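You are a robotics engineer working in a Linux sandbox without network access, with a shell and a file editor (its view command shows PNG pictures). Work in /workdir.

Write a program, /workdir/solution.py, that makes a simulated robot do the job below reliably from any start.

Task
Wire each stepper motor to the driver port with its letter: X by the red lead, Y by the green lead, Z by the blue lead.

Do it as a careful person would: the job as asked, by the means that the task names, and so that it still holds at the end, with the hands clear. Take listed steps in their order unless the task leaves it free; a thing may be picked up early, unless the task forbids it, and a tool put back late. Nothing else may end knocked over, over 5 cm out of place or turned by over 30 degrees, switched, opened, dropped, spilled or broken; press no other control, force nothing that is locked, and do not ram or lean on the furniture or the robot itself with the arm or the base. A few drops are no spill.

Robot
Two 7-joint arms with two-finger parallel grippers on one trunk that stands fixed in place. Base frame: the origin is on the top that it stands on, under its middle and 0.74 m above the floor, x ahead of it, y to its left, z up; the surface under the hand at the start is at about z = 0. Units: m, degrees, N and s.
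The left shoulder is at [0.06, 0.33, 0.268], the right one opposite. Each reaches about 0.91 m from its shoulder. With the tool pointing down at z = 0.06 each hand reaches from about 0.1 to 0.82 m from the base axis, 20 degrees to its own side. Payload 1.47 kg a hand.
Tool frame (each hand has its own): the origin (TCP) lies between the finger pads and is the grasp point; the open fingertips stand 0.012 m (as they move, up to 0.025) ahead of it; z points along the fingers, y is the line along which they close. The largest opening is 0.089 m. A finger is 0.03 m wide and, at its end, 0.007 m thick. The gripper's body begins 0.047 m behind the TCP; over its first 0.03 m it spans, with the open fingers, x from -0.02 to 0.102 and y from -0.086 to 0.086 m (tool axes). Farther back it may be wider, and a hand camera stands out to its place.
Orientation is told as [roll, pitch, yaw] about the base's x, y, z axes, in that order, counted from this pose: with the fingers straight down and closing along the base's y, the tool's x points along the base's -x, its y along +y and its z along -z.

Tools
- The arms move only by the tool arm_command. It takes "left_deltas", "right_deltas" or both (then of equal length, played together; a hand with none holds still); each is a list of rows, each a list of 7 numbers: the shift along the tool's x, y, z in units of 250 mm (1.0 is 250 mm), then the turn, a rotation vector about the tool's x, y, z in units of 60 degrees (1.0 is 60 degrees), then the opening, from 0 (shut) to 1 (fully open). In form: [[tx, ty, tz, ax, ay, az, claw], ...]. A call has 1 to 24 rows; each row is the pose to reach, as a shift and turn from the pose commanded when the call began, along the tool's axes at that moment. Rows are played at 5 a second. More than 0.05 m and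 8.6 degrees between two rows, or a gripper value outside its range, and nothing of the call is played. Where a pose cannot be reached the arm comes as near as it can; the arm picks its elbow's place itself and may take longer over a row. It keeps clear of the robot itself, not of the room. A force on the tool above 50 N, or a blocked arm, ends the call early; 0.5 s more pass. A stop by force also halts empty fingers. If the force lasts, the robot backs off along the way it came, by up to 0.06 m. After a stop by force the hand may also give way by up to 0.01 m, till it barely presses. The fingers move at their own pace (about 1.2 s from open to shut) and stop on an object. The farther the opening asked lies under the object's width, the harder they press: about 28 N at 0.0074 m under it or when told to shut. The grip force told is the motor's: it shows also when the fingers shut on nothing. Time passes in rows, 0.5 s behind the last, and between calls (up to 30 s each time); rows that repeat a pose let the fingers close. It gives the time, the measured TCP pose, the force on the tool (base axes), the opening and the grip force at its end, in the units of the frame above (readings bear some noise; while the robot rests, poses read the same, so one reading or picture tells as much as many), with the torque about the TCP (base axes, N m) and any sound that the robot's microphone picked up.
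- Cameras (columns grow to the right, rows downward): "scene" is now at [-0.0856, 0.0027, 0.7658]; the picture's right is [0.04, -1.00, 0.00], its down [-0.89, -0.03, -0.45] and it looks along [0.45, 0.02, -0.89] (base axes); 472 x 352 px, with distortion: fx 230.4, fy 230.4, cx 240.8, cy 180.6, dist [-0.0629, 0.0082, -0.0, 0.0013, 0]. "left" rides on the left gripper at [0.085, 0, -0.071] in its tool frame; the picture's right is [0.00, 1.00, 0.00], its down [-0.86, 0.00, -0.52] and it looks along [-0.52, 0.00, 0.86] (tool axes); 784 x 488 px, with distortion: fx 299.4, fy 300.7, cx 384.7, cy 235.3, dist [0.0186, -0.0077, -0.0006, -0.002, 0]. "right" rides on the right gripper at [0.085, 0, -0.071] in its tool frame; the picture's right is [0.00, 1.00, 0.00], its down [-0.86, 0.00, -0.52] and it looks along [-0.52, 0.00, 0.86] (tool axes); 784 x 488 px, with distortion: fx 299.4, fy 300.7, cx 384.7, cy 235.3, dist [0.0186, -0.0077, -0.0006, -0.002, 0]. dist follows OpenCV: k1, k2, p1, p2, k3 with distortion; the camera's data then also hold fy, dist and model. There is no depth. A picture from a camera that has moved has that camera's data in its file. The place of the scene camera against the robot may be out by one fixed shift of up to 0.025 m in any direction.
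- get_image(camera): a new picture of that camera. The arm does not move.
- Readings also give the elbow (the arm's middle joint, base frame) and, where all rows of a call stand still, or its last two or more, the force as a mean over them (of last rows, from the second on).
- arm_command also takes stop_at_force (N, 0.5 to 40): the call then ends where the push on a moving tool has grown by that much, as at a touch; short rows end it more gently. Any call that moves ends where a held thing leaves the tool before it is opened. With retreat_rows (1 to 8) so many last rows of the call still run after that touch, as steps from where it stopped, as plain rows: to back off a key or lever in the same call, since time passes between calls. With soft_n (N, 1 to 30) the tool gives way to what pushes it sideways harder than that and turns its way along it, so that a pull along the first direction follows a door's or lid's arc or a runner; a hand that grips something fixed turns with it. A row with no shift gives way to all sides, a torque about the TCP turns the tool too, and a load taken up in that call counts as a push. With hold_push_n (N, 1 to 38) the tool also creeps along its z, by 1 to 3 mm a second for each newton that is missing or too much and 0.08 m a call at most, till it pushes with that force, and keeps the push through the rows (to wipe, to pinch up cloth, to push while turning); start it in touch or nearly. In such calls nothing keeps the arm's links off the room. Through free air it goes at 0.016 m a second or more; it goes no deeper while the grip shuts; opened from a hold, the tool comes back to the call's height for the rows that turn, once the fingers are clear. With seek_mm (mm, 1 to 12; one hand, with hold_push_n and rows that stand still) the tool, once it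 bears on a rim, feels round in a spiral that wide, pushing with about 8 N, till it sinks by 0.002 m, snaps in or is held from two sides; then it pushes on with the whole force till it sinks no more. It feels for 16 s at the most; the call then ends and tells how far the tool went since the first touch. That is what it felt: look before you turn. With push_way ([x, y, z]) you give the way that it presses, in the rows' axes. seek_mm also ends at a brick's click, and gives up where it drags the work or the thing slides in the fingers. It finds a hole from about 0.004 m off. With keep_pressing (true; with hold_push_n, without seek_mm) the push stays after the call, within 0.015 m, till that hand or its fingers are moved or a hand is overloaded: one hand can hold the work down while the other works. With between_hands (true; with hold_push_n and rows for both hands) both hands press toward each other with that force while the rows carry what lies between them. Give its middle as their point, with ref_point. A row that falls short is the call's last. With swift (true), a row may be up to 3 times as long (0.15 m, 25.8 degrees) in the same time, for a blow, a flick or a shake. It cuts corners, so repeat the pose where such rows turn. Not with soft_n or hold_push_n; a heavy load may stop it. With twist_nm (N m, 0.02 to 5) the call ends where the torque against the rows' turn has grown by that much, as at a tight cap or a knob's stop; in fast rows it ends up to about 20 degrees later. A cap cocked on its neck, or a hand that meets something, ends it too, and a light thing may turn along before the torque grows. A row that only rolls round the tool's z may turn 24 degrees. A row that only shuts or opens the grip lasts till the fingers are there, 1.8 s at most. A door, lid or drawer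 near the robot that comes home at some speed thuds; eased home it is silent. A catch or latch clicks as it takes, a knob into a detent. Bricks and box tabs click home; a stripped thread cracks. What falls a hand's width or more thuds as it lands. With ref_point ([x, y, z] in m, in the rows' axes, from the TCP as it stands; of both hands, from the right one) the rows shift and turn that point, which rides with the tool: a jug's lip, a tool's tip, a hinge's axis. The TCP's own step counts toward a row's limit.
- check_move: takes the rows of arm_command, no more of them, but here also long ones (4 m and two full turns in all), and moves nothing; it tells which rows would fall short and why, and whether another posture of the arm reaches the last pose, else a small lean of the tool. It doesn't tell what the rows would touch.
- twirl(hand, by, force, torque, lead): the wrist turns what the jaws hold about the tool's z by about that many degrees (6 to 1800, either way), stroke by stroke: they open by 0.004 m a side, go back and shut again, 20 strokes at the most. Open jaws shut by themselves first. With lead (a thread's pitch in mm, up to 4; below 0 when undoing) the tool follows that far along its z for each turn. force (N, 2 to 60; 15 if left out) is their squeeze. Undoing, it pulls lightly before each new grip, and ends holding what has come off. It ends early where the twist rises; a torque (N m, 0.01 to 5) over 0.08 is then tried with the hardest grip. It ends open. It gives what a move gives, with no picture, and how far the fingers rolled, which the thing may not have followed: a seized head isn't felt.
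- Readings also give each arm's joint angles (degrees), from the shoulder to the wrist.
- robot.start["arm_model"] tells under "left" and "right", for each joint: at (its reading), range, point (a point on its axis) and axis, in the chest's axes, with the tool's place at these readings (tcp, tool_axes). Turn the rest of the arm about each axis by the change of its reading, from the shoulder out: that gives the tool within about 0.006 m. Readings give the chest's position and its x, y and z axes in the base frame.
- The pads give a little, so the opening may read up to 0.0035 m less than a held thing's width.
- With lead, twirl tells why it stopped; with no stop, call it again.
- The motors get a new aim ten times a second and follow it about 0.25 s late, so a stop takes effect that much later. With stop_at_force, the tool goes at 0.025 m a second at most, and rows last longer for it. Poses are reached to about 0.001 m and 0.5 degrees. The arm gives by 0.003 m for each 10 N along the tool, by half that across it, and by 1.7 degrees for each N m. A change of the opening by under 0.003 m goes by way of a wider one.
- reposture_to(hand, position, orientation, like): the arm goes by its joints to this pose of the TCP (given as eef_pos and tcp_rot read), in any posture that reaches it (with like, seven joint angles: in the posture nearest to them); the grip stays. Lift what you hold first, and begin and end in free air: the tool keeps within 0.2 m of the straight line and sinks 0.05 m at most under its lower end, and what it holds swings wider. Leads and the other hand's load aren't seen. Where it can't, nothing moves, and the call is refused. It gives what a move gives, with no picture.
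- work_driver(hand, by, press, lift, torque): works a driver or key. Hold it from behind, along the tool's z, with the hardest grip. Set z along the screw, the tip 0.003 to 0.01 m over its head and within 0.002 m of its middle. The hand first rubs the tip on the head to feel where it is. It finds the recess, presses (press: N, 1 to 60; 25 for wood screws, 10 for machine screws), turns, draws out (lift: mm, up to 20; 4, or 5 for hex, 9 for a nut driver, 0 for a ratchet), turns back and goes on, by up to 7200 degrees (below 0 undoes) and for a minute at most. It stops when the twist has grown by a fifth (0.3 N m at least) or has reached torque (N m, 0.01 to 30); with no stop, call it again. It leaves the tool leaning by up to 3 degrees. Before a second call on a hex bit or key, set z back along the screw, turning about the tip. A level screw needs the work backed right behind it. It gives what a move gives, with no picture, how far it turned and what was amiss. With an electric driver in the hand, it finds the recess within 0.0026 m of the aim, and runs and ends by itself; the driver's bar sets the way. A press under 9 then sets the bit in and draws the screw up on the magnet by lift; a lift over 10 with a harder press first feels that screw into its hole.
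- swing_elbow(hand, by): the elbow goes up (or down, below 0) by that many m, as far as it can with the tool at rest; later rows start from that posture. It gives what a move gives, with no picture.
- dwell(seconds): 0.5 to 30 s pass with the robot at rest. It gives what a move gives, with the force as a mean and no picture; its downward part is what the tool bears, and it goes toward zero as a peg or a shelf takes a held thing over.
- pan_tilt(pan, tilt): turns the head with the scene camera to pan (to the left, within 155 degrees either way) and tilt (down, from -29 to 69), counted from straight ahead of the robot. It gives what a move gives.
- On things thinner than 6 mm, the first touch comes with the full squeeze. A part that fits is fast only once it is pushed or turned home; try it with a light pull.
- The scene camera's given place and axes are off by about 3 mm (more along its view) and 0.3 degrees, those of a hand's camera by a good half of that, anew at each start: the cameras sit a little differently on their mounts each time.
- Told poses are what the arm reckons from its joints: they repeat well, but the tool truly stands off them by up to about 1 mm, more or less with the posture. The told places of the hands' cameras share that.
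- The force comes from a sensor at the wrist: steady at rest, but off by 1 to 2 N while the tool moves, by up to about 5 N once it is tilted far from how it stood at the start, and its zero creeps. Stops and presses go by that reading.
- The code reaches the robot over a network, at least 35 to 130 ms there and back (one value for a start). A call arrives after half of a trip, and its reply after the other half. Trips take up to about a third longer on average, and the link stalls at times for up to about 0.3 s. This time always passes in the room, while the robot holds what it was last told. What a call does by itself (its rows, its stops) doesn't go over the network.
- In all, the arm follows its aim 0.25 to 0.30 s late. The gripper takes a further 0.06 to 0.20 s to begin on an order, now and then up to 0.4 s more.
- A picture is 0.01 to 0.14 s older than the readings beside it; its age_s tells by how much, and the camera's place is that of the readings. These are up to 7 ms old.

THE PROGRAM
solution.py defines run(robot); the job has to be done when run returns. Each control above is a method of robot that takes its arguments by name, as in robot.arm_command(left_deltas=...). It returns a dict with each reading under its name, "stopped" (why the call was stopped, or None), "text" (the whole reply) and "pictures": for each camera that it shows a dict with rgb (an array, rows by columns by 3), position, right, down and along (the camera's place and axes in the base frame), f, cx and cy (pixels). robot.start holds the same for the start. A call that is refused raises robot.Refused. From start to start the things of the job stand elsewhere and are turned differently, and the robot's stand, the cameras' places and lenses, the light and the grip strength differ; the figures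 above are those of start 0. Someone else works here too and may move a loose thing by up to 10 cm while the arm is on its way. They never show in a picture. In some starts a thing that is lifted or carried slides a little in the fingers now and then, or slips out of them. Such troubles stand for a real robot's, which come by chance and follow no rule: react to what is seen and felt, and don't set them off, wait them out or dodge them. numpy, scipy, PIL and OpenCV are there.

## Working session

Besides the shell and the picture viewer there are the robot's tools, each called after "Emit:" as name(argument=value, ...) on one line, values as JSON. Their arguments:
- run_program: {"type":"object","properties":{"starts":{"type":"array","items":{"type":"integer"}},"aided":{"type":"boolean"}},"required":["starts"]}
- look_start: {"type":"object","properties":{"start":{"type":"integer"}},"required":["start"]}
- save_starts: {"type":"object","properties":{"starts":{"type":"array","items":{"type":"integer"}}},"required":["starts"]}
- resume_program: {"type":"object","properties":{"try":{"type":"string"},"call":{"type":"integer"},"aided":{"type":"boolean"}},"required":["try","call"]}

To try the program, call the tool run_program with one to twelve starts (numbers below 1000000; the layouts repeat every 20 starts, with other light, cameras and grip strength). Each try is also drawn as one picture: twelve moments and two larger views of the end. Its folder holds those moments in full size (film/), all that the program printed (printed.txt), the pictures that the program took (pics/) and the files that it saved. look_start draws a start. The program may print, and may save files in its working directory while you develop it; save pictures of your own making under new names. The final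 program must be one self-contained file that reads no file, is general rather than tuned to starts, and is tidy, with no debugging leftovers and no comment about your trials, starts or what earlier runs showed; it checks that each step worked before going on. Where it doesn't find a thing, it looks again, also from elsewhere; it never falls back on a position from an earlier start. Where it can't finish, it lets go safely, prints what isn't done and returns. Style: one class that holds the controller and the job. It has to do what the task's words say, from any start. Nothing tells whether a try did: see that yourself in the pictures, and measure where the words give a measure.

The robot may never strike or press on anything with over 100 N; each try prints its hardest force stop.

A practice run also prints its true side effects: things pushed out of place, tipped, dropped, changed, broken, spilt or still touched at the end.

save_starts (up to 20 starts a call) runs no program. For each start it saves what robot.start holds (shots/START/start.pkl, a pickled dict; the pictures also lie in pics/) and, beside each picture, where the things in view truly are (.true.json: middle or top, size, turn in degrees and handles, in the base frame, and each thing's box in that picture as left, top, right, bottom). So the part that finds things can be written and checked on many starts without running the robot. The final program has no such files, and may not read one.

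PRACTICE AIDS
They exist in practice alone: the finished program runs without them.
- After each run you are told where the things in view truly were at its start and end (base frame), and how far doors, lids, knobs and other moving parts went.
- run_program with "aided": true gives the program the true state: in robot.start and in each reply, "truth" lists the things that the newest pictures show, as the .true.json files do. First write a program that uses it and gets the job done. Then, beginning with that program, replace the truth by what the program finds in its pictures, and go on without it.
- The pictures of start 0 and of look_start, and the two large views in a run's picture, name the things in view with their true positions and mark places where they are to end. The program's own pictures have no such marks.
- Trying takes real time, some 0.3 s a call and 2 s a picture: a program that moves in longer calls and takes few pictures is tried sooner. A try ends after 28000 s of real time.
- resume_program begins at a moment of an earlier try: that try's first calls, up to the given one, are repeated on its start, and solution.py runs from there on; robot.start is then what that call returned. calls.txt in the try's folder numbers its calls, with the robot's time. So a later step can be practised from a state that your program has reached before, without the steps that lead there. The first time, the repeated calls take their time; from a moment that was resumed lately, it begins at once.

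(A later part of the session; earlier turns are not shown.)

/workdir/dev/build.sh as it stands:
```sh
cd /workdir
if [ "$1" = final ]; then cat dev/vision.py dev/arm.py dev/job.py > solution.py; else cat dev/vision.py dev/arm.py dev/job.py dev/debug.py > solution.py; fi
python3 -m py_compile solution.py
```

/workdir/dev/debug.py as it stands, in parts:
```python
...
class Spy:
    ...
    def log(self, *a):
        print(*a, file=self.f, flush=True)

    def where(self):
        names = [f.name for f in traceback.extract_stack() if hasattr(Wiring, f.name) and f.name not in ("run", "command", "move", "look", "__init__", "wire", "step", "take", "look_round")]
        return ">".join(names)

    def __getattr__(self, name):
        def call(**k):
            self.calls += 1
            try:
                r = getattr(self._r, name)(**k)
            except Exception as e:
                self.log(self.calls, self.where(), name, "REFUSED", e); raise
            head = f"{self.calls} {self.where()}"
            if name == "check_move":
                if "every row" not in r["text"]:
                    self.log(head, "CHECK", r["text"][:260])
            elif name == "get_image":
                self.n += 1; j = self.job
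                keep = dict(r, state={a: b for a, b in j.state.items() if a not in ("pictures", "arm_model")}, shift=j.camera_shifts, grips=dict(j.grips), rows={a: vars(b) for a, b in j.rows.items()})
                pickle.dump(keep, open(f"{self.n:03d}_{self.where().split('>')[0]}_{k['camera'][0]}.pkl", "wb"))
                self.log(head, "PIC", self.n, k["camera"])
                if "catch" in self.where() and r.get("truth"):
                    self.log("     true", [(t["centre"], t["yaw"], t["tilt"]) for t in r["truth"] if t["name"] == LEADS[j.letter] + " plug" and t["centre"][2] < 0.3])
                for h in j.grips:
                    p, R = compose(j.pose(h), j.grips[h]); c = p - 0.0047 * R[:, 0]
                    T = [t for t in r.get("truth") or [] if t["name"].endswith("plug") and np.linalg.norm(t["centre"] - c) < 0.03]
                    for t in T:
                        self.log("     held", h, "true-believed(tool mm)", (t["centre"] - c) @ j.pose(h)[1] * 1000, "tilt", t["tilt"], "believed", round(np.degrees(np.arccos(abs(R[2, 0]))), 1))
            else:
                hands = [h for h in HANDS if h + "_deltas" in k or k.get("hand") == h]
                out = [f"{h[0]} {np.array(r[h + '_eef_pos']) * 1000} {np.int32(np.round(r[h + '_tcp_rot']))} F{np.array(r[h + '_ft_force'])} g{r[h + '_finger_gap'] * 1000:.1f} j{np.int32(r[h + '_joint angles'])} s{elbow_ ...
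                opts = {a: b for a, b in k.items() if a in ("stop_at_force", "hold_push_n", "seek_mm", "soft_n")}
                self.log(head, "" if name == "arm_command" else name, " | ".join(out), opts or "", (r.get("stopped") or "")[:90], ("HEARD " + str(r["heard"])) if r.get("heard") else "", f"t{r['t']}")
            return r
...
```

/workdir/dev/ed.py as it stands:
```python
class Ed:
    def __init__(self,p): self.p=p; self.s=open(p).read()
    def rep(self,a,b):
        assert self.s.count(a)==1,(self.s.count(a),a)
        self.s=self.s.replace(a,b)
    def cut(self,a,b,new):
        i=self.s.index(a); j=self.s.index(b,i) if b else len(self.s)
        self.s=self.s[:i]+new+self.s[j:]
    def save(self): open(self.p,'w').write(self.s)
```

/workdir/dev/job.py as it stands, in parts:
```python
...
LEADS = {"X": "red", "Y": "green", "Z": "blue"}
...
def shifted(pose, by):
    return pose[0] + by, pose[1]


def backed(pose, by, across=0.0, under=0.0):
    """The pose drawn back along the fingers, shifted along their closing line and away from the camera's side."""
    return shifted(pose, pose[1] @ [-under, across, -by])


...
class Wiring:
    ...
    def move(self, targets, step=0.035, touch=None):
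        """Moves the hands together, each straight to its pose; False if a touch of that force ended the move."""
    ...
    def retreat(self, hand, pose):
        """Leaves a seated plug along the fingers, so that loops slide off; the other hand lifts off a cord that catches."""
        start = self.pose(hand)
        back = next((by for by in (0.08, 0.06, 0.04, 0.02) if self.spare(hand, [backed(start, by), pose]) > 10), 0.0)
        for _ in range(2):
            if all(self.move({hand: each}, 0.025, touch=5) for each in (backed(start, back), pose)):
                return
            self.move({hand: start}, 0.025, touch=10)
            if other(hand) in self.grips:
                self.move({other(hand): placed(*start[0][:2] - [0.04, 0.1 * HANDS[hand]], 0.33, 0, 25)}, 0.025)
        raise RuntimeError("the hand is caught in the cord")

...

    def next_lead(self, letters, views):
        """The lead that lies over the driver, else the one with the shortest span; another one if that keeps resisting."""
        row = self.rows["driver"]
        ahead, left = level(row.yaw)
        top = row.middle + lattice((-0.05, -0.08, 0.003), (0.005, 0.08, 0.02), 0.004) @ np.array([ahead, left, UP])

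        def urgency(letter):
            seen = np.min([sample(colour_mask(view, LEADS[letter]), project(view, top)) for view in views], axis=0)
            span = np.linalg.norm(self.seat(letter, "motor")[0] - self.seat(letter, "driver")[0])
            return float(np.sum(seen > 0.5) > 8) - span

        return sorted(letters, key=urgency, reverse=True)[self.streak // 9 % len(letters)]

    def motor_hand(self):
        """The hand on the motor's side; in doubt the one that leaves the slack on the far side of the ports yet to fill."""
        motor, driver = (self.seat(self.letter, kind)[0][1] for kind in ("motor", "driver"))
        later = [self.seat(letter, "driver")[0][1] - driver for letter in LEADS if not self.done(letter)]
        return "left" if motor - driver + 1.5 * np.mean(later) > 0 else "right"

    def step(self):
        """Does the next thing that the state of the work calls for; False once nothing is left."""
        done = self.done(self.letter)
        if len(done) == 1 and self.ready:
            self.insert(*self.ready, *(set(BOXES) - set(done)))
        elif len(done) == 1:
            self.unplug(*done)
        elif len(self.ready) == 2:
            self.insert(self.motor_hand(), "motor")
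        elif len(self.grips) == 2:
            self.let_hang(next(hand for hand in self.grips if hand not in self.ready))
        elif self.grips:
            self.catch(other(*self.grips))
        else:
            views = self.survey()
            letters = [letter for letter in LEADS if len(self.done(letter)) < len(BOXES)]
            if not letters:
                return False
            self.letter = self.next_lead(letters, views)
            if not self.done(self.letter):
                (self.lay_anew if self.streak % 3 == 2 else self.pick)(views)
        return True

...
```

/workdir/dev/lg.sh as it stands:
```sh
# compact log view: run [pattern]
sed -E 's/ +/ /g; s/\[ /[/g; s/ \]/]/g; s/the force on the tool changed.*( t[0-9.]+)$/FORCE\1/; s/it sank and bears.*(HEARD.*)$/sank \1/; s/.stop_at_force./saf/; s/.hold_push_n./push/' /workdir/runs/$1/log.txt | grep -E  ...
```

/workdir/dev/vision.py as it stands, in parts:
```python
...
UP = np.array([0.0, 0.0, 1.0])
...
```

```bash
cd /workdir && for d in runs/01[589]_* runs/02[0-5]_*; do printf "%s: " $(basename $d); grep -h "^STEP" $d/log.txt 2>/dev/null | awk '{print $3}' | uniq | tr '\n' ' '; grep -c '!!!! ' $d/log.txt | tr '\n' ' '; tail -3 $d/printed.txt | tail -1 | cut -c1-60; done; grep -n "def next_lead" -A14 dev/job_v[3-6].py | grep -E '"""|return' 
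```

```text
015_start100: 5 Setback: the plug did not snap home.
015_start101: 5 Setback: a pose is out of reach.
015_start102: 5 Setback: the plug did not snap home.
015_start103: 5 Setback: the plug did not snap home.
015_start104: 5 Setback: the plug did not snap home.
015_start105: 5 Setback: the blue plug is not where it was expected.
015_start106: 5 Setback: the plug did not snap home.
015_start107: 5 Setback: the plug did not snap home.
015_start108: 5 Setback: the plug did not snap home.
015_start109: 5 Setback: a move was stopped.
015_start110: 5 Setback: the motor's Y label is not where it was.
015_start111: 5 Setback: the plug did not snap home.
018_start100: 6 Setback: the driver's Y label is not where it was.
018_start101: 6 Setback: a pose is out of reach.
018_start102: 6 Setback: the plug did not snap home.
018_start103: 6 Setback: the driver's Z label is not where it was.
018_start104: 6 Setback: a pose is out of reach.
018_start105: 6 Setback: a pose is out of reach.
018_start106: 6 Setback: a pose is out of reach.
018_start107: 6 Setback: the driver's Z label is not where it was.
018_start108: 3 Setback: the motor's Z label is not where it was.
018_start109: 6 Setback: a pose is out of reach.
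018_start110: 6 Setback: the plug did not snap home.
018_start111: 6 Setback: a pose is out of reach.
019_start100: 11 Setback: the plug did not snap home.
019_start101: 8 Setback: the plug did not snap home.
019_start102: 11 Setback: a move was stopped.
019_start103: 14 Setback: no red plug lies free.
019_start104: 12 Setback: the hanging plug would not sit in the fingers.
019_start105: 8 Setback: a plug slipped out of the fingers.
019_start106: 9 Setback: the driver's Y label is not where it was.
019_start107: 8 Setback: the green plug is not where it was expected.
019_start108: 8 Setback: the plug did not snap home.
019_start109: 8 Setback: the plug did not snap home.
019_start110: 8 Setback: the driver's Y label is not where it was.
019_start111: 8 Setback: the plug did not snap home.
020_start100: 7 Setback: the plug keeps hanging askew.
020_start101: 7 Setback: the fingers missed the plug.
020_start102: 7 Setback: the plug did not snap home.
020_start103: 7 Setback: a pose is out of reach.
020_start104: 7 Setback: the plug keeps hanging askew.
020_start105: 7 Setback: the plug keeps hanging askew.
020_start106: 7 Setback: the plug keeps hanging askew.
020_start107: 7 Setback: a move was stopped.
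020_start108: 7 Setback: the fingers missed the plug.
020_start109: 7 Setback: a pose is out of reach.
020_start110: 7 Setback: a plug sits badly in the fingers.
020_start111: 7 Setback: the plug keeps hanging askew.
021_start100: 4 Setback: a pose is out of reach.
021_start101: 1 Setback: the blue plug is not where it was expected.
021_start102: 0 021_start110: 0 022_start100: 10 Not done: the blue lead is not in the driver's Z port.
022_start101: 9 Not done: the green lead is not in the driver's Y port.
022_start102: 1 All three motors are wired.
022_start103: 2 All three motors are wired.
022_start104: 8 Not done: the red lead is not in the driver's X port.
022_start105: 11 Not done: the blue lead is not in the driver's Z port.
022_start107: 5 All three motors are wired.
022_start110: 5 All three motors are wired.
023_start101: None Z Y X 8 All three motors are wired.
023_start105: None Z Y X 2 All three motors are wired.
023_start112: None Z Y X 6 All three motors are wired.
023_start113: None Z Y X 1 All three motors are wired.
023_start114: None Z Y X 8 All three motors are wired.
023_start115: None Z Y 14 Not done: the green lead is not in the driver's Y port.
024_start115: Y X 2 All three motors are wired.
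025_start106: None Z Y X 1 All three motors are wired.
025_start108: None Z Y X 2 All three motors are wired.
025_start109: None Z Y 14 Not done: the green lead is not in the driver's Y port.
025_start111: None Z Y X 1 All three motors are wired.
025_start116: None Z Y X 2 All three motors are wired.
025_start117: None Z Y X 2 All three motors are wired.
025_start118: None Z Y X 1 All three motors are wired.
025_start119: None Z Y X 12 Not done: the red lead is not in the driver's X port.
dev/job_v3.py-469-        """The lead that lies over the driver if there is one, else the one with the shortest span."""
dev/job_v3.py-477-            return float(np.sum(seen > 0.5) > 8) - span
dev/job_v3.py-479-        return max(letters, key=urgency)
dev/job_v3.py-482-        """Does the next thing that the state of the work calls for; False once nothing is left."""
dev/job_v4.py-508-        """The lead that lies over the driver if there is one, else the one with the shortest span."""
dev/job_v4.py-516-            return float(np.sum(seen > 0.5) > 8) - span
dev/job_v4.py-518-        return max(letters, key=urgency)
dev/job_v4.py-521-        """Does the next thing that the state of the work calls for; False once nothing is left."""
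dev/job_v5.py-528-        """The lead that lies over the driver if there is one, else the one with the shortest span."""
dev/job_v5.py-536-            return float(np.sum(seen > 0.5) > 8) - span
dev/job_v5.py-538-        return max(letters, key=urgency)
dev/job_v5.py-541-        """The hand on the motor's side; in doubt the one that leaves the slack on the far side of the ports yet to fill."""
dev/job_v6.py-572-        """The lead that lies over the driver, else the one with the shortest span; another one if that keeps resisting."""
dev/job_v6.py-580-            return float(np.sum(seen > 0.5) > 8) - span
dev/job_v6.py-582-        return sorted(letters, key=urgency, reverse=True)[self.streak // 9 % len(letters)]
dev/job_v6.py-585-        """The hand on the motor's side; in doubt the one that leaves the slack on the far side of the ports yet to fill."""
```

```bash
cd /workdir && cp dev/job.py dev/job_v7.py && cat > /tmp/e2.py <<'E'
exec(open('dev/ed.py').read())
e=Ed('dev/job.py')
e.rep('''        for _ in range(2):
            if all(self.move({hand: each}, 0.025, touch=5) for each in (backed(start, back), pose)):
''','''        for rise in (0.0, 0.07):
            if all(self.move({hand: each}, 0.025, touch=4) for each in (shifted(backed(start, back), rise * UP), pose)):
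''')
e.save()
e=Ed('dev/job.py'); e.p='dev/job_zyx.py'; e.save()
e=Ed('dev/job.py')
e.cut('    def next_lead(','    def motor_hand(','')
e.rep('''            self.letter = self.next_lead(letters, views)
''','''            self.letter = letters[0]
''')
e.save()
e=Ed('dev/debug.py')
e.rep('''                for h in j.grips:
''','''                if r.get("truth") and ("insert" in self.where() or "survey" in self.where()):
                    self.log("     truth", *[f"{t['name'][0]}{t['name'].split()[-1][0]}{np.int32(np.round(np.array(t['centre']) * 1000))}" + (f"t{t['tilt']}" if t["name"].endswith("plug") else "") for t in r["truth"] if t["name"].split()[0] in LEADS.values() and t["centre"][2] > 0.02])
                for h in j.grips:
''')
e.save()
E
python3 /tmp/e2.py && sh dev/build.sh && cp dev/job_zyx.py /tmp/ && cat dev/vision.py dev/arm.py dev/job_zyx.py > dev/final_zyx.py
```

```text
(no output)
```

Emit:
run_program(starts=[240,241,242,244,245,247,248,249,250,252,254,256], aided=true)

```text
start 240: the program ran to its end; ended at 1384 s after 907 calls; force stops 0; side effects: none; picture: runs/032_start240/film.png
truly, at the start (base frame, m): red motor lead middle [0.287, -0.311, 0.003]; red plug middle [0.383, -0.228, 0.007], turned -61.0 degrees; red plug middle [0.408, -0.273, 0.007], turned -61.0 degrees; green motor lead middle [0.274, 0.045, 0.036]; green plug middle [0.343, -0.047, 0.007], turned -176.0 degrees; green plug middle [0.29, -0.055, 0.008], turned -173.0 degrees; blue motor lead middle [0.255, 0.358, 0.003]; blue plug middle [0.382, 0.359, 0.007], turned -101.0 degrees; blue plug middle [0.372, 0.308, 0.007], turned -101.0 degrees; stepper driver unit middle [0.287, 0.078, 0.017], turned 91.0 degrees; humidity gauge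 middle [0.42, -0.415, 0.01], turned 90.0 degrees; dry box hood middle [0.235, -0.41, 0.1], turned 165.0 degrees; motor test rig middle [0.198, 0.069, 0.036], turned 89.0 degrees
truly, at the end (base frame, m): red motor lead middle [0.201, 0.12, 0.133]; red plug middle [0.282, 0.015, 0.04], turned 91.0 degrees; red plug middle [0.194, 0.22, 0.047], turned 89.0 degrees; green motor lead middle [0.182, 0.039, 0.088]; green plug middle [0.281, 0.057, 0.04], turned 91.0 degrees; green plug middle [0.189, -0.029, 0.046], turned 89.0 degrees; blue motor lead middle [0.214, 0.134, 0.15]; blue plug middle [0.191, 0.096, 0.046], turned 89.0 degrees; blue plug middle [0.28, 0.099, 0.04], turned 91.0 degrees; stepper driver unit middle [0.287, 0.078, 0.017], turned 91.0 degrees; motor test rig middle [0.198, 0.069, 0.036], turned 89.0 degrees
Setback: a plug slipped out of the fingers.
Setback: the plug hung askew and has to be taken anew.
Setback: a plug slipped out of the fingers.
All three motors are wired.

start 241: the program ran to its end; ended at 996 s after 693 calls; force stops 0; side effects: none; picture: runs/032_start241/film.png
truly, at the start (base frame, m): red motor lead middle [0.303, -0.223, 0.003]; red plug middle [0.43, -0.228, 0.007], turned -104.0 degrees; red plug middle [0.417, -0.279, 0.007], turned -104.0 degrees; green motor lead middle [0.343, 0.016, 0.003]; green plug middle [0.366, -0.094, 0.007], turned -160.0 degrees; green plug middle [0.317, -0.111, 0.007], turned -160.0 degrees; blue motor lead middle [0.267, 0.407, 0.003]; blue plug middle [0.389, 0.371, 0.007], turned -118.0 degrees; blue plug middle [0.364, 0.325, 0.007], turned -118.0 degrees; stepper driver unit middle [0.286, 0.043, 0.017], turned 87.0 degrees; motor test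 rig middle [0.198, 0.056, 0.036], turned 90.0 degrees; dry box hood middle [0.235, -0.41, 0.1], turned 165.0 degrees
truly, at the end (base frame, m): red motor lead middle [0.189, 0.088, 0.111]; red plug middle [0.276, -0.02, 0.04], turned 86.0 degrees; red plug middle [0.191, 0.207, 0.046], turned 91.0 degrees; green motor lead middle [0.237, -0.038, 0.143]; green plug middle [0.278, 0.023, 0.04], turned 88.0 degrees; green plug middle [0.192, -0.042, 0.047], turned 90.0 degrees; blue motor lead middle [0.225, 0.062, 0.161]; blue plug middle [0.28, 0.065, 0.04], turned 86.0 degrees; blue plug middle [0.192, 0.083, 0.046], turned 90.0 degrees; stepper driver unit middle [0.286, 0.043, 0.017], turned 87.0 degrees; motor test rig middle [0.199, 0.056, 0.036], turned 90.0 degrees
All three motors are wired.

start 242: the program ran to its end; ended at 974 s after 671 calls; force stops 0; side effects: none; picture: runs/032_start242/film.png
truly, at the start (base frame, m): red motor lead middle [0.184, -0.162, 0.003]; red plug middle [0.306, -0.196, 0.007], turned -117.0 degrees; red plug middle [0.282, -0.242, 0.007], turned -117.0 degrees; green motor lead middle [0.404, 0.192, 0.003]; green plug middle [0.416, 0.064, 0.007], turned 174.0 degrees; green plug middle [0.364, 0.071, 0.007], turned 174.0 degrees; blue motor lead middle [0.308, 0.323, 0.003]; blue plug middle [0.437, 0.302, 0.007], turned -110.0 degrees; blue plug middle [0.404, 0.239, 0.007], turned -118.0 degrees; stepper driver unit middle [0.297, 0.076, 0.017], turned 93.0 degrees; motor test rig middle [0.195, 0.076, 0.036], turned 87.0 degrees; dry box hood middle [0.235, -0.41, 0.1], turned 165.0 degrees; humidity gauge middle [0.42, -0.415, 0.01], turned 90.0 degrees
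truly, at the end (base frame, m): red motor lead middle [0.212, 0.111, 0.084]; red plug middle [0.197, 0.228, 0.046], turned 87.0 degrees; red plug middle [0.293, 0.013, 0.04], turned 93.0 degrees; green motor lead middle [0.183, 0.05, 0.074]; green plug middle [0.291, 0.055, 0.04], turned 93.0 degrees; green plug middle [0.183, -0.021, 0.046], turned 87.0 degrees; blue motor lead middle [0.23, 0.088, 0.16]; blue plug middle [0.289, 0.097, 0.039], turned 93.0 degrees; blue plug middle [0.19, 0.104, 0.046], turned 88.0 degrees; stepper driver unit middle [0.297, 0.076, 0.017], turned 93.0 degrees; motor test rig middle [0.195, 0.076, 0.036], turned 87.0 degrees
All three motors are wired.

start 244: the program ran to its end; ended at 1103 s after 737 calls; force stops 0; side effects: none; picture: runs/032_start244/film.png
truly, at the start (base frame, m): red motor lead middle [0.201, -0.167, 0.003]; red plug middle [0.326, -0.203, 0.007], turned -126.0 degrees; red plug middle [0.295, -0.245, 0.007], turned -126.0 degrees; green motor lead middle [0.387, 0.099, 0.003]; green plug middle [0.453, -0.009, 0.007], turned -160.0 degrees; green plug middle [0.404, -0.027, 0.007], turned -160.0 degrees; blue motor lead middle [0.269, 0.273, 0.003]; blue plug middle [0.374, 0.298, 0.007], turned -64.0 degrees; blue plug middle [0.397, 0.251, 0.007], turned -64.0 degrees; stepper driver unit middle [0.29, 0.065, 0.017], turned 90.0 degrees; dry box hood middle [0.235, -0.41, 0.1], turned 165.0 degrees; motor test rig middle [0.189, 0.073, 0.036], turned 85.0 degrees; humidity gauge middle [0.42, -0.415, 0.01], turned 90.0 degrees
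truly, at the end (base frame, m): red motor lead middle [0.195, 0.109, 0.115]; red plug middle [0.283, 0.002, 0.04], turned 90.0 degrees; red plug middle [0.197, 0.225, 0.046], turned 85.0 degrees; green motor lead middle [0.175, 0.051, 0.1]; green plug middle [0.173, -0.023, 0.046], turned 84.0 degrees; green plug middle [0.283, 0.044, 0.04], turned 90.0 degrees; blue motor lead middle [0.223, 0.027, 0.115]; blue plug middle [0.282, 0.086, 0.04], turned 90.0 degrees; blue plug middle [0.185, 0.101, 0.046], turned 86.0 degrees; humidity gauge middle [0.42, -0.415, 0.01], turned 90.0 degrees; dry box hood middle [0.235, -0.41, 0.1], turned 165.0 degrees
Setback: a plug slipped out of the fingers.
All three motors are wired.

start 245: the program ran to its end; ended at 1103 s after 736 calls; force stops 0; side effects: none; picture: runs/032_start245/film.png
truly, at the start (base frame, m): red motor lead middle [0.237, -0.21, 0.003]; red plug middle [0.352, -0.157, 0.007], turned -77.0 degrees; red plug middle [0.364, -0.207, 0.007], turned -77.0 degrees; green motor lead middle [0.381, 0.027, 0.003]; green plug middle [0.441, -0.074, 0.007], turned -147.0 degrees; green plug middle [0.398, -0.102, 0.007], turned -147.0 degrees; blue motor lead middle [0.274, 0.246, 0.003]; blue plug middle [0.369, 0.262, 0.007], turned -58.0 degrees; blue plug middle [0.397, 0.218, 0.007], turned -58.0 degrees; stepper driver unit middle [0.304, 0.057, 0.017], turned 84.0 degrees; motor test rig middle [0.205, 0.054, 0.036], turned 91.0 degrees; dry box hood middle [0.235, -0.41, 0.1], turned 165.0 degrees; humidity gauge middle [0.42, -0.415, 0.01], turned 90.0 degrees
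truly, at the end (base frame, m): red motor lead middle [0.196, 0.086, 0.128]; red plug middle [0.29, -0.005, 0.04], turned 84.0 degrees; red plug middle [0.195, 0.206, 0.046], turned 92.0 degrees; green motor lead middle [0.27, -0.002, 0.09]; green plug middle [0.295, 0.036, 0.04], turned 84.0 degrees; green plug middle [0.2, -0.044, 0.047], turned 91.0 degrees; blue motor lead middle [0.25, 0.015, 0.116]; blue plug middle [0.3, 0.079, 0.039], turned 83.0 degrees; blue plug middle [0.197, 0.081, 0.046], turned 92.0 degrees; stepper driver unit middle [0.304, 0.057, 0.017], turned 84.0 degrees; motor test rig middle [0.205, 0.054, 0.036], turned 91.0 degrees
Setback: a plug slipped out of the fingers.
Setback: the hanging plug would not sit in the fingers.
All three motors are wired.

start 247: the program ran to its end; ended at 1321 s after 870 calls; force stops 0; side effects: none; picture: runs/032_start247/film.png
truly, at the start (base frame, m): red motor lead middle [0.297, -0.155, 0.003]; red plug middle [0.425, -0.142, 0.007], turned -102.0 degrees; red plug middle [0.415, -0.193, 0.007], turned -102.0 degrees; green motor lead middle [0.377, 0.064, 0.003]; green plug middle [0.43, -0.039, 0.007], turned -148.0 degrees; green plug middle [0.386, -0.067, 0.007], turned -148.0 degrees; blue motor lead middle [0.29, 0.292, 0.003]; blue plug middle [0.4, 0.341, 0.007], turned -67.0 degrees; blue plug middle [0.42, 0.293, 0.007], turned -67.0 degrees; stepper driver unit middle [0.307, 0.076, 0.017], turned 85.0 degrees; motor test rig middle [0.199, 0.068, 0.036], turned 90.0 degrees; humidity gauge middle [0.42, -0.415, 0.01], turned 90.0 degrees; dry box hood middle [0.235, -0.41, 0.1], turned 165.0 degrees; desiccant pod middle [0.415, -0.505, 0.009],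 turned 90.0 degrees
truly, at the end (base frame, m): red motor lead middle [0.193, 0.105, 0.116]; red plug middle [0.294, 0.014, 0.04], turned 85.0 degrees; red plug middle [0.193, 0.22, 0.046], turned 91.0 degrees; green motor lead middle [0.187, 0.034, 0.109]; green plug middle [0.192, -0.03, 0.046], turned 90.0 degrees; green plug middle [0.298, 0.055, 0.04], turned 84.0 degrees; blue motor lead middle [0.232, 0.088, 0.161]; blue plug middle [0.193, 0.095, 0.046], turned 90.0 degrees; blue plug middle [0.302, 0.097, 0.04], turned 85.0 degrees; humidity gauge middle [0.42, -0.415, 0.01], turned 90.0 degrees; dry box hood middle [0.235, -0.41, 0.1], turned 165.0 degrees; stepper driver unit middle [0.307, 0.076, 0.017], turned 85.0 degrees
Setback: the plug did not snap home.
Setback: the plug did not snap home.
Setback: the plug did not snap home.
Setback: a plug slipped out of the fingers.
All three motors are wired.

start 248: the program ran to its end; ended at 1012 s after 681 calls; force stops 0; side effects: none; picture: runs/032_start248/film.png
truly, at the start (base frame, m): red motor lead middle [0.261, -0.198, 0.003]; red plug middle [0.351, -0.109, 0.007], turned -57.0 degrees; red plug middle [0.379, -0.152, 0.007], turned -57.0 degrees; green motor lead middle [0.493, 0.203, 0.003]; green plug middle [0.464, 0.079, 0.007], turned 155.0 degrees; green plug middle [0.417, 0.101, 0.007], turned 155.0 degrees; blue motor lead middle [0.29, 0.292, 0.003]; blue plug middle [0.415, 0.312, 0.007], turned -93.0 degrees; blue plug middle [0.412, 0.26, 0.007], turned -93.0 degrees; stepper driver unit middle [0.29, 0.065, 0.017], turned 90.0 degrees; motor test rig middle [0.198, 0.047, 0.036], turned 88.0 degrees; dry box hood middle [0.235, -0.41, 0.1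], turned 165.0 degrees; humidity gauge middle [0.42, -0.415, 0.01], turned 90.0 degrees
truly, at the end (base frame, m): red motor lead middle [0.205, 0.087, 0.074]; red plug middle [0.196, 0.198, 0.046], turned 88.0 degrees; red plug middle [0.283, 0.002, 0.04], turned 89.0 degrees; green motor lead middle [0.178, 0.028, 0.072]; green plug middle [0.187, -0.051, 0.046], turned 88.0 degrees; green plug middle [0.284, 0.044, 0.04], turned 90.0 degrees; blue motor lead middle [0.213, 0.117, 0.148]; blue plug middle [0.192, 0.074, 0.046], turned 87.0 degrees; blue plug middle [0.283, 0.086, 0.04], turned 90.0 degrees; stepper driver unit middle [0.29, 0.065, 0.017], turned 90.0 degrees; motor test rig middle [0.198, 0.047, 0.036], turned 88.0 degrees
All three motors are wired.

start 249: the program ran to its end; ended at 1012 s after 670 calls; force stops 0; side effects: none; picture: runs/032_start249/film.png
truly, at the start (base frame, m): red motor lead middle [0.184, -0.237, 0.003]; red plug middle [0.311, -0.238, 0.007], turned -102.0 degrees; red plug middle [0.3, -0.289, 0.007], turned -102.0 degrees; green motor lead middle [0.483, 0.092, 0.003]; green plug middle [0.46, -0.033, 0.007], turned 158.0 degrees; green plug middle [0.412, -0.013, 0.007], turned 158.0 degrees; blue motor lead middle [0.333, 0.249, 0.003]; blue plug middle [0.437, 0.321, 0.007], turned -67.0 degrees; blue plug middle [0.457, 0.273, 0.007], turned -67.0 degrees; stepper driver unit middle [0.29, 0.064, 0.017], turned 87.0 degrees; motor test rig middle [0.183, 0.066, 0.036], turned 93.0 degrees; dry box hood middle [0.235, -0.41, 0.1], turned 165.0 degrees
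truly, at the end (base frame, m): red motor lead middle [0.198, 0.103, 0.083]; red plug middle [0.169, 0.217, 0.046], turned 93.0 degrees; red plug middle [0.281, 0.001, 0.04], turned 87.0 degrees; green motor lead middle [0.186, 0.045, 0.091]; green plug middle [0.181, -0.032, 0.047], turned 92.0 degrees; green plug middle [0.283, 0.043, 0.04], turned 87.0 degrees; blue motor lead middle [0.249, 0.064, 0.078]; blue plug middle [0.175, 0.092, 0.046], turned 92.0 degrees; blue plug middle [0.284, 0.085, 0.039], turned 87.0 degrees; stepper driver unit middle [0.29, 0.064, 0.017], turned 87.0 degrees; motor test rig middle [0.183, 0.066, 0.036], turned 93.0 degrees
All three motors are wired.

start 250: the program ran to its end; ended at 1118 s after 753 calls; force stops 0; side effects: none; picture: runs/032_start250/film.png
truly, at the start (base frame, m): red motor lead middle [0.302, -0.168, 0.003]; red plug middle [0.426, -0.195, 0.007], turned -114.0 degrees; red plug middle [0.405, -0.243, 0.007], turned -114.0 degrees; green motor lead middle [0.386, 0.181, 0.003]; green plug middle [0.461, 0.079, 0.007], turned -155.0 degrees; green plug middle [0.414, 0.057, 0.007], turned -155.0 degrees; blue motor lead middle [0.257, 0.294, 0.003]; blue plug middle [0.36, 0.34, 0.007], turned -58.0 degrees; blue plug middle [0.388, 0.296, 0.007], turned -58.0 degrees; stepper driver unit middle [0.293, 0.084, 0.017], turned 95.0 degrees; motor test rig middle [0.196, 0.077, 0.036], turned 89.0 degrees; dry box hood middle [0.235, -0.41, 0.1], turned 165.0 degrees
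truly, at the end (base frame, m): red motor lead middle [0.195, 0.107, 0.116]; red plug middle [0.292, 0.021, 0.04], turned 95.0 degrees; red plug middle [0.193, 0.229, 0.046], turned 89.0 degrees; green motor lead middle [0.257, 0.0, 0.069]; green plug middle [0.288, 0.063, 0.04], turned 96.0 degrees; green plug middle [0.186, -0.02, 0.046], turned 88.0 degrees; blue motor lead middle [0.208, 0.086, 0.154]; blue plug middle [0.19, 0.105, 0.046], turned 89.0 degrees; blue plug middle [0.284, 0.104, 0.039], turned 95.0 degrees; humidity gauge middle [0.42, -0.415, 0.01], turned 90.0 degrees; dry box hood middle [0.235, -0.41, 0.1], turned 165.0 degrees; stepper driver unit middle [0.293, 0.084, 0.017], turned 95.0 degrees
Setback: a plug slipped out of the fingers.
All three motors are wired.

start 252: the program ran to its end; ended at 1146 s after 822 calls; force stops 0; side effects: none; picture: runs/032_start252/film.png
truly, at the start (base frame, m): red motor lead middle [0.223, -0.198, 0.003]; red plug middle [0.344, -0.16, 0.007], turned -84.0 degrees; red plug middle [0.349, -0.212, 0.007], turned -84.0 degrees; green motor lead middle [0.416, 0.162, 0.003]; green plug middle [0.444, 0.051, 0.007], turned -177.0 degrees; green plug middle [0.392, 0.049, 0.007], turned -177.0 degrees; blue motor lead middle [0.331, 0.302, 0.003]; blue plug middle [0.456, 0.278, 0.007], turned -112.0 degrees; blue plug middle [0.436, 0.23, 0.007], turned -113.0 degrees; stepper driver unit middle [0.304, 0.053, 0.017], turned 93.0 degrees; motor test rig middle [0.199, 0.048, 0.036], turned 92.0 degrees; humidity gauge middle [0.42, -0.415, 0.01], turned 90.0 degrees; dry box hood middle [0.235, -0.41, 0.1], turned 165.0 degrees
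truly, at the end (base frame, m): red motor lead middle [0.201, 0.076, 0.121]; red plug middle [0.301, -0.01, 0.04], turned 93.0 degrees; red plug middle [0.187, 0.2, 0.046], turned 92.0 degrees; green motor lead middle [0.283, -0.024, 0.131]; green plug middle [0.298, 0.031, 0.04], turned 93.0 degrees; green plug middle [0.195, -0.05, 0.046], turned 91.0 degrees; blue motor lead middle [0.237, 0.067, 0.161]; blue plug middle [0.296, 0.074, 0.04], turned 93.0 degrees; blue plug middle [0.191, 0.075, 0.046], turned 92.0 degrees; stepper driver unit middle [0.304, 0.053, 0.017], turned 93.0 degrees; motor test rig middle [0.199, 0.048, 0.036], turned 92.0 degrees
Setback: a plug slipped out of the fingers.
Setback: a plug slipped out of the fingers.
All three motors are wired.

start 254: the program ran to its end; ended at 1058 s after 701 calls; force stops 0; side effects: none; picture: runs/032_start254/film.png
truly, at the start (base frame, m): red motor lead middle [0.275, -0.309, 0.003]; red plug middle [0.363, -0.22, 0.007], turned -53.0 degrees; red plug middle [0.394, -0.261, 0.007], turned -53.0 degrees; green motor lead middle [0.355, 0.032, 0.004]; green plug middle [0.375, -0.064, 0.007], turned -149.0 degrees; green plug middle [0.33, -0.091, 0.007], turned -149.0 degrees; blue motor lead middle [0.304, 0.266, 0.003]; blue plug middle [0.415, 0.299, 0.007], turned -69.0 degrees; blue plug middle [0.433, 0.25, 0.007], turned -69.0 degrees; stepper driver unit middle [0.302, 0.053, 0.017], turned 88.0 degrees; motor test rig middle [0.205, 0.055, 0.036], turned 89.0 degrees; humidity gauge middle [0.42, -0.415, 0.01], turned 90.0 degrees; dry box hood middle [0.235, -0.41, 0.1], turned 165.0 degrees
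truly, at the end (base frame, m): red motor lead middle [0.199, 0.085, 0.119]; red plug middle [0.292, -0.01, 0.04], turned 88.0 degrees; red plug middle [0.201, 0.207, 0.046], turned 89.0 degrees; green motor lead middle [0.261, -0.05, 0.08]; green plug middle [0.294, 0.032, 0.04], turned 88.0 degrees; green plug middle [0.197, -0.043, 0.047], turned 89.0 degrees; blue motor lead middle [0.241, 0.021, 0.132]; blue plug middle [0.296, 0.074, 0.039], turned 87.0 degrees; blue plug middle [0.199, 0.082, 0.047], turned 89.0 degrees; stepper driver unit middle [0.302, 0.053, 0.017], turned 87.0 degrees; motor test rig middle [0.205, 0.055, 0.036], turned 89.0 degrees
All three motors are wired.

start 256: the program ran to its end; ended at 999 s after 667 calls; force stops 0; side effects: none; picture: runs/032_start256/film.png
truly, at the start (base frame, m): red motor lead middle [0.28, -0.19, 0.003]; red plug middle [0.399, -0.231, 0.007], turned -121.0 degrees; red plug middle [0.373, -0.276, 0.007], turned -121.0 degrees; green motor lead middle [0.454, -0.013, 0.003]; green plug middle [0.403, -0.13, 0.007], turned 145.0 degrees; green plug middle [0.36, -0.1, 0.007], turned 145.0 degrees; blue motor lead middle [0.256, 0.292, 0.003]; blue plug middle [0.369, 0.341, 0.007], turned -72.0 degrees; blue plug middle [0.385, 0.292, 0.007], turned -72.0 degrees; stepper driver unit middle [0.285, 0.058, 0.017], turned 90.0 degrees; motor test rig middle [0.19, 0.065, 0.036], turned 90.0 degrees; dry box hood middle [0.235, -0.41, 0.1], turned 165.0 degrees; humidity gauge middle [0.42, -0.415, 0.01], turned 90.0 degrees; desiccant pod middle [0.415, -0.505, 0.009], turned 90.0 degrees
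truly, at the end (base frame, m): red motor lead middle [0.182, 0.093, 0.111]; red plug middle [0.278, -0.005, 0.04], turned 91.0 degrees; red plug middle [0.183, 0.217, 0.046], turned 91.0 degrees; green motor lead middle [0.185, 0.045, 0.101]; green plug middle [0.183, -0.033, 0.046], turned 88.0 degrees; green plug middle [0.279, 0.037, 0.04], turned 90.0 degrees; blue motor lead middle [0.221, 0.05, 0.151]; blue plug middle [0.278, 0.079, 0.039], turned 90.0 degrees; blue plug middle [0.183, 0.092, 0.046], turned 90.0 degrees; stepper driver unit middle [0.285, 0.058, 0.017], turned 90.0 degrees; motor test rig middle [0.19, 0.065, 0.036], turned 90.0 degrees
All three motors are wired.
```

```bash
cd /workdir; for d in runs/032_*; do b=$(basename $d); echo "== $b"; sh dev/lg.sh $b "FORCE|pop|seek_mm|REFUSED|CHECK" 200 | grep -v -E "insert>push_home [lr] .* (6[0-9]|7[0-5])\.?[0-9]*\] .*saf: 5" | grep -v "^[0-9]* pick" | cut -c1-170; done
```

```text
== 032_start240
340 insert>push_home l [207.1 219.6 79.8] [0 65 -1] F[2.7 -0.2 -0.4] g14.8 j[-53 47 67 137 -13 88 -138] s43 {saf: 5} stopped in row 7 (left hand): FORCE t510.8
632 insert>push_home r [201.2 -29.4 78.6] [0 60 -2] F[0.5 0.2 -3.1] g14.8 j[-24 57 68 125 -7 73 -120] s52 {saf: 5} stopped in row 9 (right hand): FORCE t957.3
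865 insert>push_home r [205.1 96.2 81.4] [0 65 -1] F[0.6 0.2 1.] g14.8 j[3 59 55 101 6 77 -123] s46 {saf: 5} stopped in row 7 (right hand): FORCE t1302.5
867 insert>push_home>press r [202.9 94. 73.] [5 65 4] F[0.6 1. 0.] g15.2 j[3 60 56 102 6 76 -125] s47 {push: 16, 'seek_mm': 4} stopped in row 8 (right hand): it sank and 
== 032_start241
191 insert>push_home l [204.4 206.9 81.4] [0 65 0] F[-0.6 1.8 0.7] g15.1 j[-54 51 70 137 -15 88 -133] s48 {saf: 5} stopped in row 7 (left hand): FORCE t253.4
193 insert>push_home>press l [205.7 207.6 69.2] [1 66 0] F[-0.8 1.5 1.2] g15.1 j[-51 53 66 135 -16 88 -133] s48 {push: 16, 'seek_mm': 4} stopped in row 8 (left hand): san
424 insert>push_home r [205.7 -41.8 77.] [1 64 1] F[-0.9 1.9 4.] g15.1 j[-25 61 66 123 -7 78 -122] s54 {saf: 5} stopped in row 10 (right hand): FORCE t590.2
426 insert>push_home>press r [204.8 -43.1 70.] [4 64 4] F[-1.7 0.4 4.3] g14.8 j[-26 61 66 124 -8 76 -123] s54 {push: 16, 'seek_mm': 4} stopped in row 8 (right hand): it s
450 insert>push_home>press l [291.7 21.9 63.6] [-1 65 -4] F[-0.5 1.2 1.9] g15.1 j[-9 62 54 98 -4 92 -130] s47 {push: 16, 'seek_mm': 4} stopped in row 7 (left hand): sank 
651 insert>push_home l [204.5 82.6 80.7] [0 65 0] F[0.7 0.8 1.3] g14.8 j[-30 54 65 127 -5 79 -127] s48 {saf: 5} stopped in row 7 (left hand): FORCE t922.3
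653 insert>push_home>press l [205. 82.9 69.7] [-1 66 0] F[-0.3 0.9 1.7] g14.8 j[-29 56 63 127 -5 79 -128] s49 {push: 16, 'seek_mm': 4} stopped in row 8 (left hand): sank 
== 032_start242
623 insert>push_home l [203.3 102.6 81.9] [0 65 -3] F[-2. 4.8 -0.6] g15.2 j[-32 53 66 128 -7 82 -129] s48 {saf: 5} stopped in row 7 (left hand): FORCE t893.7
625 insert>push_home>press l [203.5 103.8 70.3] [-3 65 -6] F[-2.4 5.4 0.3] g15.2 j[-32 55 64 128 -8 81 -130] s48 {push: 16, 'seek_mm': 4} stopped in row 8 (left hand): sa
== 032_start244
471 insert>push_home r [184.8 -24.7 80.6] [0 66 -5] F[-2. -0.2 -0.5] g14.7 j[-25 58 66 128 -1 71 -122] s52 {saf: 5} stopped in row 7 (right hand): FORCE t676.8
473 insert>push_home>press r [185.3 -23.3 73.8] [-4 65 -9] F[0.5 -0.6 0.6] g15.2 j[-24 58 65 127 -2 70 -120] s51 {push: 16, 'seek_mm': 4} stopped in row 8 (right hand): i
688 insert>push_home l [196.9 99.5 79.] [-1 65 -6] F[-0.5 0.6 0.8] g14.7 j[-30 55 66 127 -8 83 -128] s49 {saf: 5} stopped in row 8 (left hand): FORCE t1015.9
690 insert>push_home>press l [197.6 100.3 67.8] [-1 66 -5] F[-0.1 0.4 1.] g14.7 j[-30 56 64 128 -9 81 -129] s50 {push: 16, 'seek_mm': 4} stopped in row 8 (left hand): san
716 insert>push_home>press r [294.8 84.6 62.7] [5 65 4] F[0.4 0.2 0.3] g14.7 j[5 67 51 83 1 89 -127] s47 {push: 16, 'seek_mm': 4} stopped in row 8 (right hand): sank HEAR
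== 032_start245
198 insert>push_home l [207.5 206.3 78.2] [0 65 1] F[-1.3 -0.8 -2.8] g15.2 j[-54 52 68 136 -15 88 -133] s48 {saf: 5} stopped in row 9 (left hand): FORCE t266.5
== 032_start247
440 insert>push_home l [311.1 54.6 82.8] [0 65 -6] F[-0.5 0.5 1.2] g14.8 j[-13 61 56 97 -7 98 -131] s47 {saf: 5} stopped in row 5 (left hand): FORCE t638.7
459 insert>push_home l [327.4 62.5 83.2] [0 65 -6] F[-0.6 0.7 0.6] g14.8 j[-12 61 55 93 -7 101 -133] s46 {saf: 5} stopped in row 4 (left hand): FORCE t661.1
480 insert>push_home l [325.4 43. 82.9] [0 65 -6] F[-0.6 0.9 0.5] g14.8 j[-12 66 60 91 -10 101 -128] s53 {saf: 5} stopped in row 4 (left hand): FORCE t687.7
502 unplug r [204.7 -30. 88.5] [0 65 0] F[0.5 -0.2 -1.6] g14.8 j[-23 61 68 121 -6 79 -120] s55 {saf: 25} HEARD pop t730.1
826 insert>push_home r [206.3 95.5 78.4] [1 65 1] F[1.4 0.8 -0.8] g15.2 j[4 60 55 100 5 78 -123] s46 {saf: 5} stopped in row 9 (right hand): FORCE t1244.2
== 032_start248
639 insert>push_home r [203.1 75. 81.9] [0 64 -2] F[-1.6 0.9 2.] g15.2 j[0 57 56 106 6 75 -124] s45 {saf: 5} stopped in row 7 (right hand): FORCE t921.4
641 insert>push_home>press r [204. 71.6 74.6] [6 64 2] F[-2.3 0.5 2.8] g14.9 j[-3 57 57 110 6 71 -126] s46 {push: 16, 'seek_mm': 4} stopped in row 8 (right hand): it sank
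== 032_start249
410 insert>push_home r [193.5 -31.6 77.3] [0 65 3] F[-0.4 -1.2 -0.9] g14.8 j[-21 60 65 122 -6 78 -122] s53 {saf: 5} stopped in row 9 (right hand): FORCE t599.6
== 032_start250
713 insert>push_home r [202. 104. 77.3] [0 65 -1] F[2. -0.2 -3.9] g15.0 j[1 66 61 100 0 76 -117] s55 {saf: 5} stopped in row 9 (right hand): FORCE t1043.6
== 032_start252
211 insert>push_home l [200.8 200.3 79.1] [0 65 2] F[1.6 0.9 -2.1] g15.2 j[-54 52 69 138 -14 86 -132] s48 {saf: 5} stopped in row 8 (left hand): FORCE t266.3
451 insert>push_home l [312.1 31.8 76.] [0 65 3] F[2.1 1.4 0.6] g15.2 j[-17 64 60 99 -6 91 -125] s52 {saf: 5} stopped in row 7 (left hand): FORCE t603.8
== 032_start254
435 insert>push_home r [210.3 -42.9 76.2] [0 65 -2] F[-0.5 -0.7 -1.7] g14.7 j[-24 58 64 122 -4 78 -124] s51 {saf: 5} stopped in row 10 (right hand): FORCE t633.4
657 insert>push_home l [211.8 82.1 77.9] [-1 65 -2] F[3.3 -0.6 0.7] g14.7 j[-29 55 65 125 -6 81 -127] s49 {saf: 5} stopped in row 8 (left hand): FORCE t980.4
== 032_start256
411 insert>push_home r [195.3 -33.1 78.7] [0 65 0] F[0.6 -0.6 -0.7] g15.2 j[-23 59 66 123 -5 76 -122] s52 {saf: 5} stopped in row 7 (right hand): FORCE t588.0
413 insert>push_home>press r [196.3 -35.6 68.1] [7 66 4] F[-0.4 -0.5 0.1] g14.8 j[-25 61 65 125 -5 74 -125] s54 {push: 16, 'seek_mm': 4} stopped in row 8 (right hand): sa
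```

```bash
cd /workdir && sh dev/lg.sh 032_start247 "STEP|!!!!|push_home|find_label|held|truth" 200 | grep -B28 -A40 -m1 "did not snap"
```

```text
 truth rl[222 110 147] rp[294 14 40]t0 rp[193 220 46]t0 gl[331 61 216] gp[378 -48 126]t17 gp[379 195 125]t14
 held left true-believed(tool mm) [-0.4 -0. 0.4] tilt 14 believed 15.2
 held right true-believed(tool mm) [0.4 -1. -1.2] tilt 17 believed 15.5
 truth rl[222 110 147] rp[294 14 40]t0 rp[193 220 46]t0 gl[331 61 215] gp[378 -48 126]t17 gp[379 195 125]t14
 held left true-believed(tool mm) [-0.4 -0. 0.4] tilt 14 believed 15.2
 held right true-believed(tool mm) [0.4 -1. -1.2] tilt 17 believed 15.5
 held_plug_shift -0.7
 held_plug_shift 0.6
 truth rl[222 110 147] rp[294 14 40]t0 rp[193 220 46]t0 gl[291 59 204] gp[192 -31 103]t1 gp[379 195 125]t14
 held left true-believed(tool mm) [0. -0.1 1.] tilt 14 believed 15.2
 held right true-believed(tool mm) [1.3 0.1 -1.6] tilt 1 believed 0.3
 held_plug_shift 0.7
 find_label [0.1 1.7 0.] s0.94 X0.72 Y0.94 Z0.68
415 insert>push_home r [205.7 -29.3 89.] [0 65 0] F[0.4 -0.3 -1.5] g14.8 j[-22 57 65 121 -3 79 -123] s51 {saf: 8} t601.5
417 insert>push_home r [205. -29.8 71.7] [0 65 0] F[0. -0.1 -3.] g14.8 j[-20 59 63 121 -4 77 -124] s51 {saf: 5} stopped in row 12 (right hand): FORCE t604.6
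418 insert>push_home>press r [205.2 -29.5 66.3] [0 66 0] F[1.1 -5. 16.4] g14.8 j[-20 60 62 120 -4 77 -124] s51 {push: 16} HEARD snap t606.8
STEP 425 Y grips left ready left seated ('X', 'motor') ('X', 'driver') ('Y', 'motor')
 truth rl[229 114 150] rp[294 14 40]t2 rp[193 220 46]t0 gl[278 -27 176] gp[192 -30 46]t0 gp[377 70 124]t14
 held left true-believed(tool mm) [0.1 -0.2 1.7] tilt 14 believed 15.2
 truth rl[229 114 150] rp[294 14 40]t2 rp[193 220 46]t0 gl[278 -27 176] gp[192 -30 46]t0 gp[377 70 124]t14
 held left true-believed(tool mm) [0.1 -0.2 1.7] tilt 14 believed 15.2
 held_plug_shift 0.6
 truth rl[229 114 150] rp[294 14 40]t2 rp[193 220 46]t0 gl[238 -33 173] gp[192 -30 46]t0 gp[297 54 95]t2
 held left true-believed(tool mm) [-0.5 0.5 1.1] tilt 2 believed 0.4
 held_plug_shift 1.0
 find_label [-0.9 2.2 0.] s0.90 X0.64 Y0.92 Z0.62 E0.63
438 insert>push_home l [311. 54.6 86.] [0 65 -6] F[-0.6 0.6 -0.3] g14.8 j[-13 61 57 97 -6 98 -131] s47 {saf: 8} t637.0
440 insert>push_home l [311.1 54.6 82.8] [0 65 -6] F[-0.5 0.5 1.2] g14.8 j[-13 61 56 97 -7 98 -131] s47 {saf: 5} stopped in row 5 (left hand): FORCE t638.7
!!!! Setback: the plug did not snap home.
STEP 444 Y grips left ready left seated ('X', 'motor') ('X', 'driver') ('Y', 'motor')
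 truth rl[229 114 150] rp[294 14 40]t1 rp[193 220 46]t0 gl[281 -25 173] gp[192 -30 46]t0 gp[377 72 116]t10
 held left true-believed(tool mm) [-6.4 -0.3 5.2] tilt 10 believed 15.0
 truth rl[229 114 150] rp[294 14 40]t1 rp[193 220 46]t0 gl[281 -25 173] gp[192 -30 46]t0 gp[377 72 116]t10
 held left true-believed(tool mm) [-6.4 -0.3 5.2] tilt 10 believed 15.0
 held_plug_shift -2.7
 truth rl[229 114 150] rp[294 14 40]t1 rp[193 220 46]t0 gl[240 -32 171] gp[192 -30 46]t0 gp[293 54 88]t5
 held left true-believed(tool mm) [-5.4 -0.3 8.] tilt 5 believed 0.1
 held_plug_shift 1.2
 find_label [-0.7 1.8 0.] s0.92 X0.66 Y0.94 Z0.64 E0.64
457 insert>push_home l [326.9 62.7 86.4] [0 65 -6] F[-0.8 0.8 -0.6] g14.8 j[-12 61 55 94 -7 101 -133] s46 {saf: 8} t659.5
459 insert>push_home l [327.4 62.5 83.2] [0 65 -6] F[-0.6 0.7 0.6] g14.8 j[-12 61 55 93 -7 101 -133] s46 {saf: 5} stopped in row 4 (left hand): FORCE t661.1
460 insert>push_home>press l [311.2 54.9 82.5] [1 65 -5] F[3.6 2.1 3.2] g14.8 j[-12 60 56 97 -6 97 -132] s46 {push: 3} t664.5
!!!! Setback: the plug did not snap home.
STEP 464 Y grips left ready left seated ('X', 'motor') ('X', 'driver') ('Y', 'motor')
 truth rl[228 114 150] rp[294 14 40]t1 rp[193 220 46]t0 gl[281 -26 173] gp[192 -30 46]t0 gp[377 71 117]t10
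 held left true-believed(tool mm) [-5.4 -0.3 6.3] tilt 10 believed 15.0
 truth rl[228 114 150] rp[294 14 40]t1 rp[193 220 46]t0 gl[281 -26 173] gp[192 -30 46]t0 gp[377 71 117]t10
 held left true-believed(tool mm) [-5.4 -0.3 6.3] tilt 10 believed 15.0
 held_plug_shift -1.1
 truth rl[228 114 150] rp[294 14 40]t1 rp[193 220 46]t0 gl[240 -32 171] gp[192 -30 46]t0 gp[293 54 89]t5
 held left true-believed(tool mm) [-4.8 0. 7.1] tilt 5 believed 0.1
 held_plug_shift 1.2
 find_label [-0.7 2. 0.] s0.93 X0.65 Y0.92 Z0.64 E0.65
478 insert>push_home l [325.2 43.1 85.8] [0 65 -6] F[-0.4 1. -0.8] g14.8 j[-12 66 60 91 -10 101 -128] s53 {saf: 8} t686.1
480 insert>push_home l [325.4 43. 82.9] [0 65 -6] F[-0.6 0.9 0.5] g14.8 j[-12 66 60 91 -10 101 -128] s53 {saf: 5} stopped in row 4 (left hand): FORCE t687.7
481 insert>push_home>press l [309.1 54. 82.7] [0 65 -6] F[1.4 0. 2.1] g14.8 j[-15 64 60 97 -10 98 -128] s52 {push: 3} t691.1
!!!! Setback: the plug did not snap home.
STEP 485 Y grips left ready seated ('X', 'motor') ('X', 'driver') ('Y', 'motor')
 held left true-believed(tool mm) [-5.9 -0.5 5.9] tilt 10 believed 14.9
 held left true-believed(tool mm) [-5.4 0.2 6.5] tilt 10 believed 14.9
 held left true-believed(tool mm) [-5.3 0.2 6.3] tilt 10 believed 14.8
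 find_label [-0.3 1.1 0.] s0.97 X0.75 Y0.98 Z0.71
STEP 508 Y grips left right ready right seated ('X', 'motor') ('X', 'driver')
525 let_hang r [399.4 -157.2 468.2] [0 -8 -88] F[0.1 0.1 -1.] g15.2 j[-60 28 121 83 -30 116 -39] s43 | l [397.8 136.5 407.5] [2 1 86] F[-0.2 0.4 -0.4] g0.0 j[-63 41 124 99 -31 103 -33] s56 {saf: 7.0} 
!!!! Setback: a plug slipped out of the fingers.
STEP 526 Y grips right ready right seated ('X', 'motor') ('X', 'driver')
 held right true-believed(tool mm) [-0.1 -0.3 -1.5] tilt 54 believed 54.8
 held right true-believed(tool mm) [-0.1 -0.3 -1.5] tilt 54 believed 54.8
 held right true-believed(tool mm) [0.1 0.1 -1.1] tilt 54 believed 54.8
```

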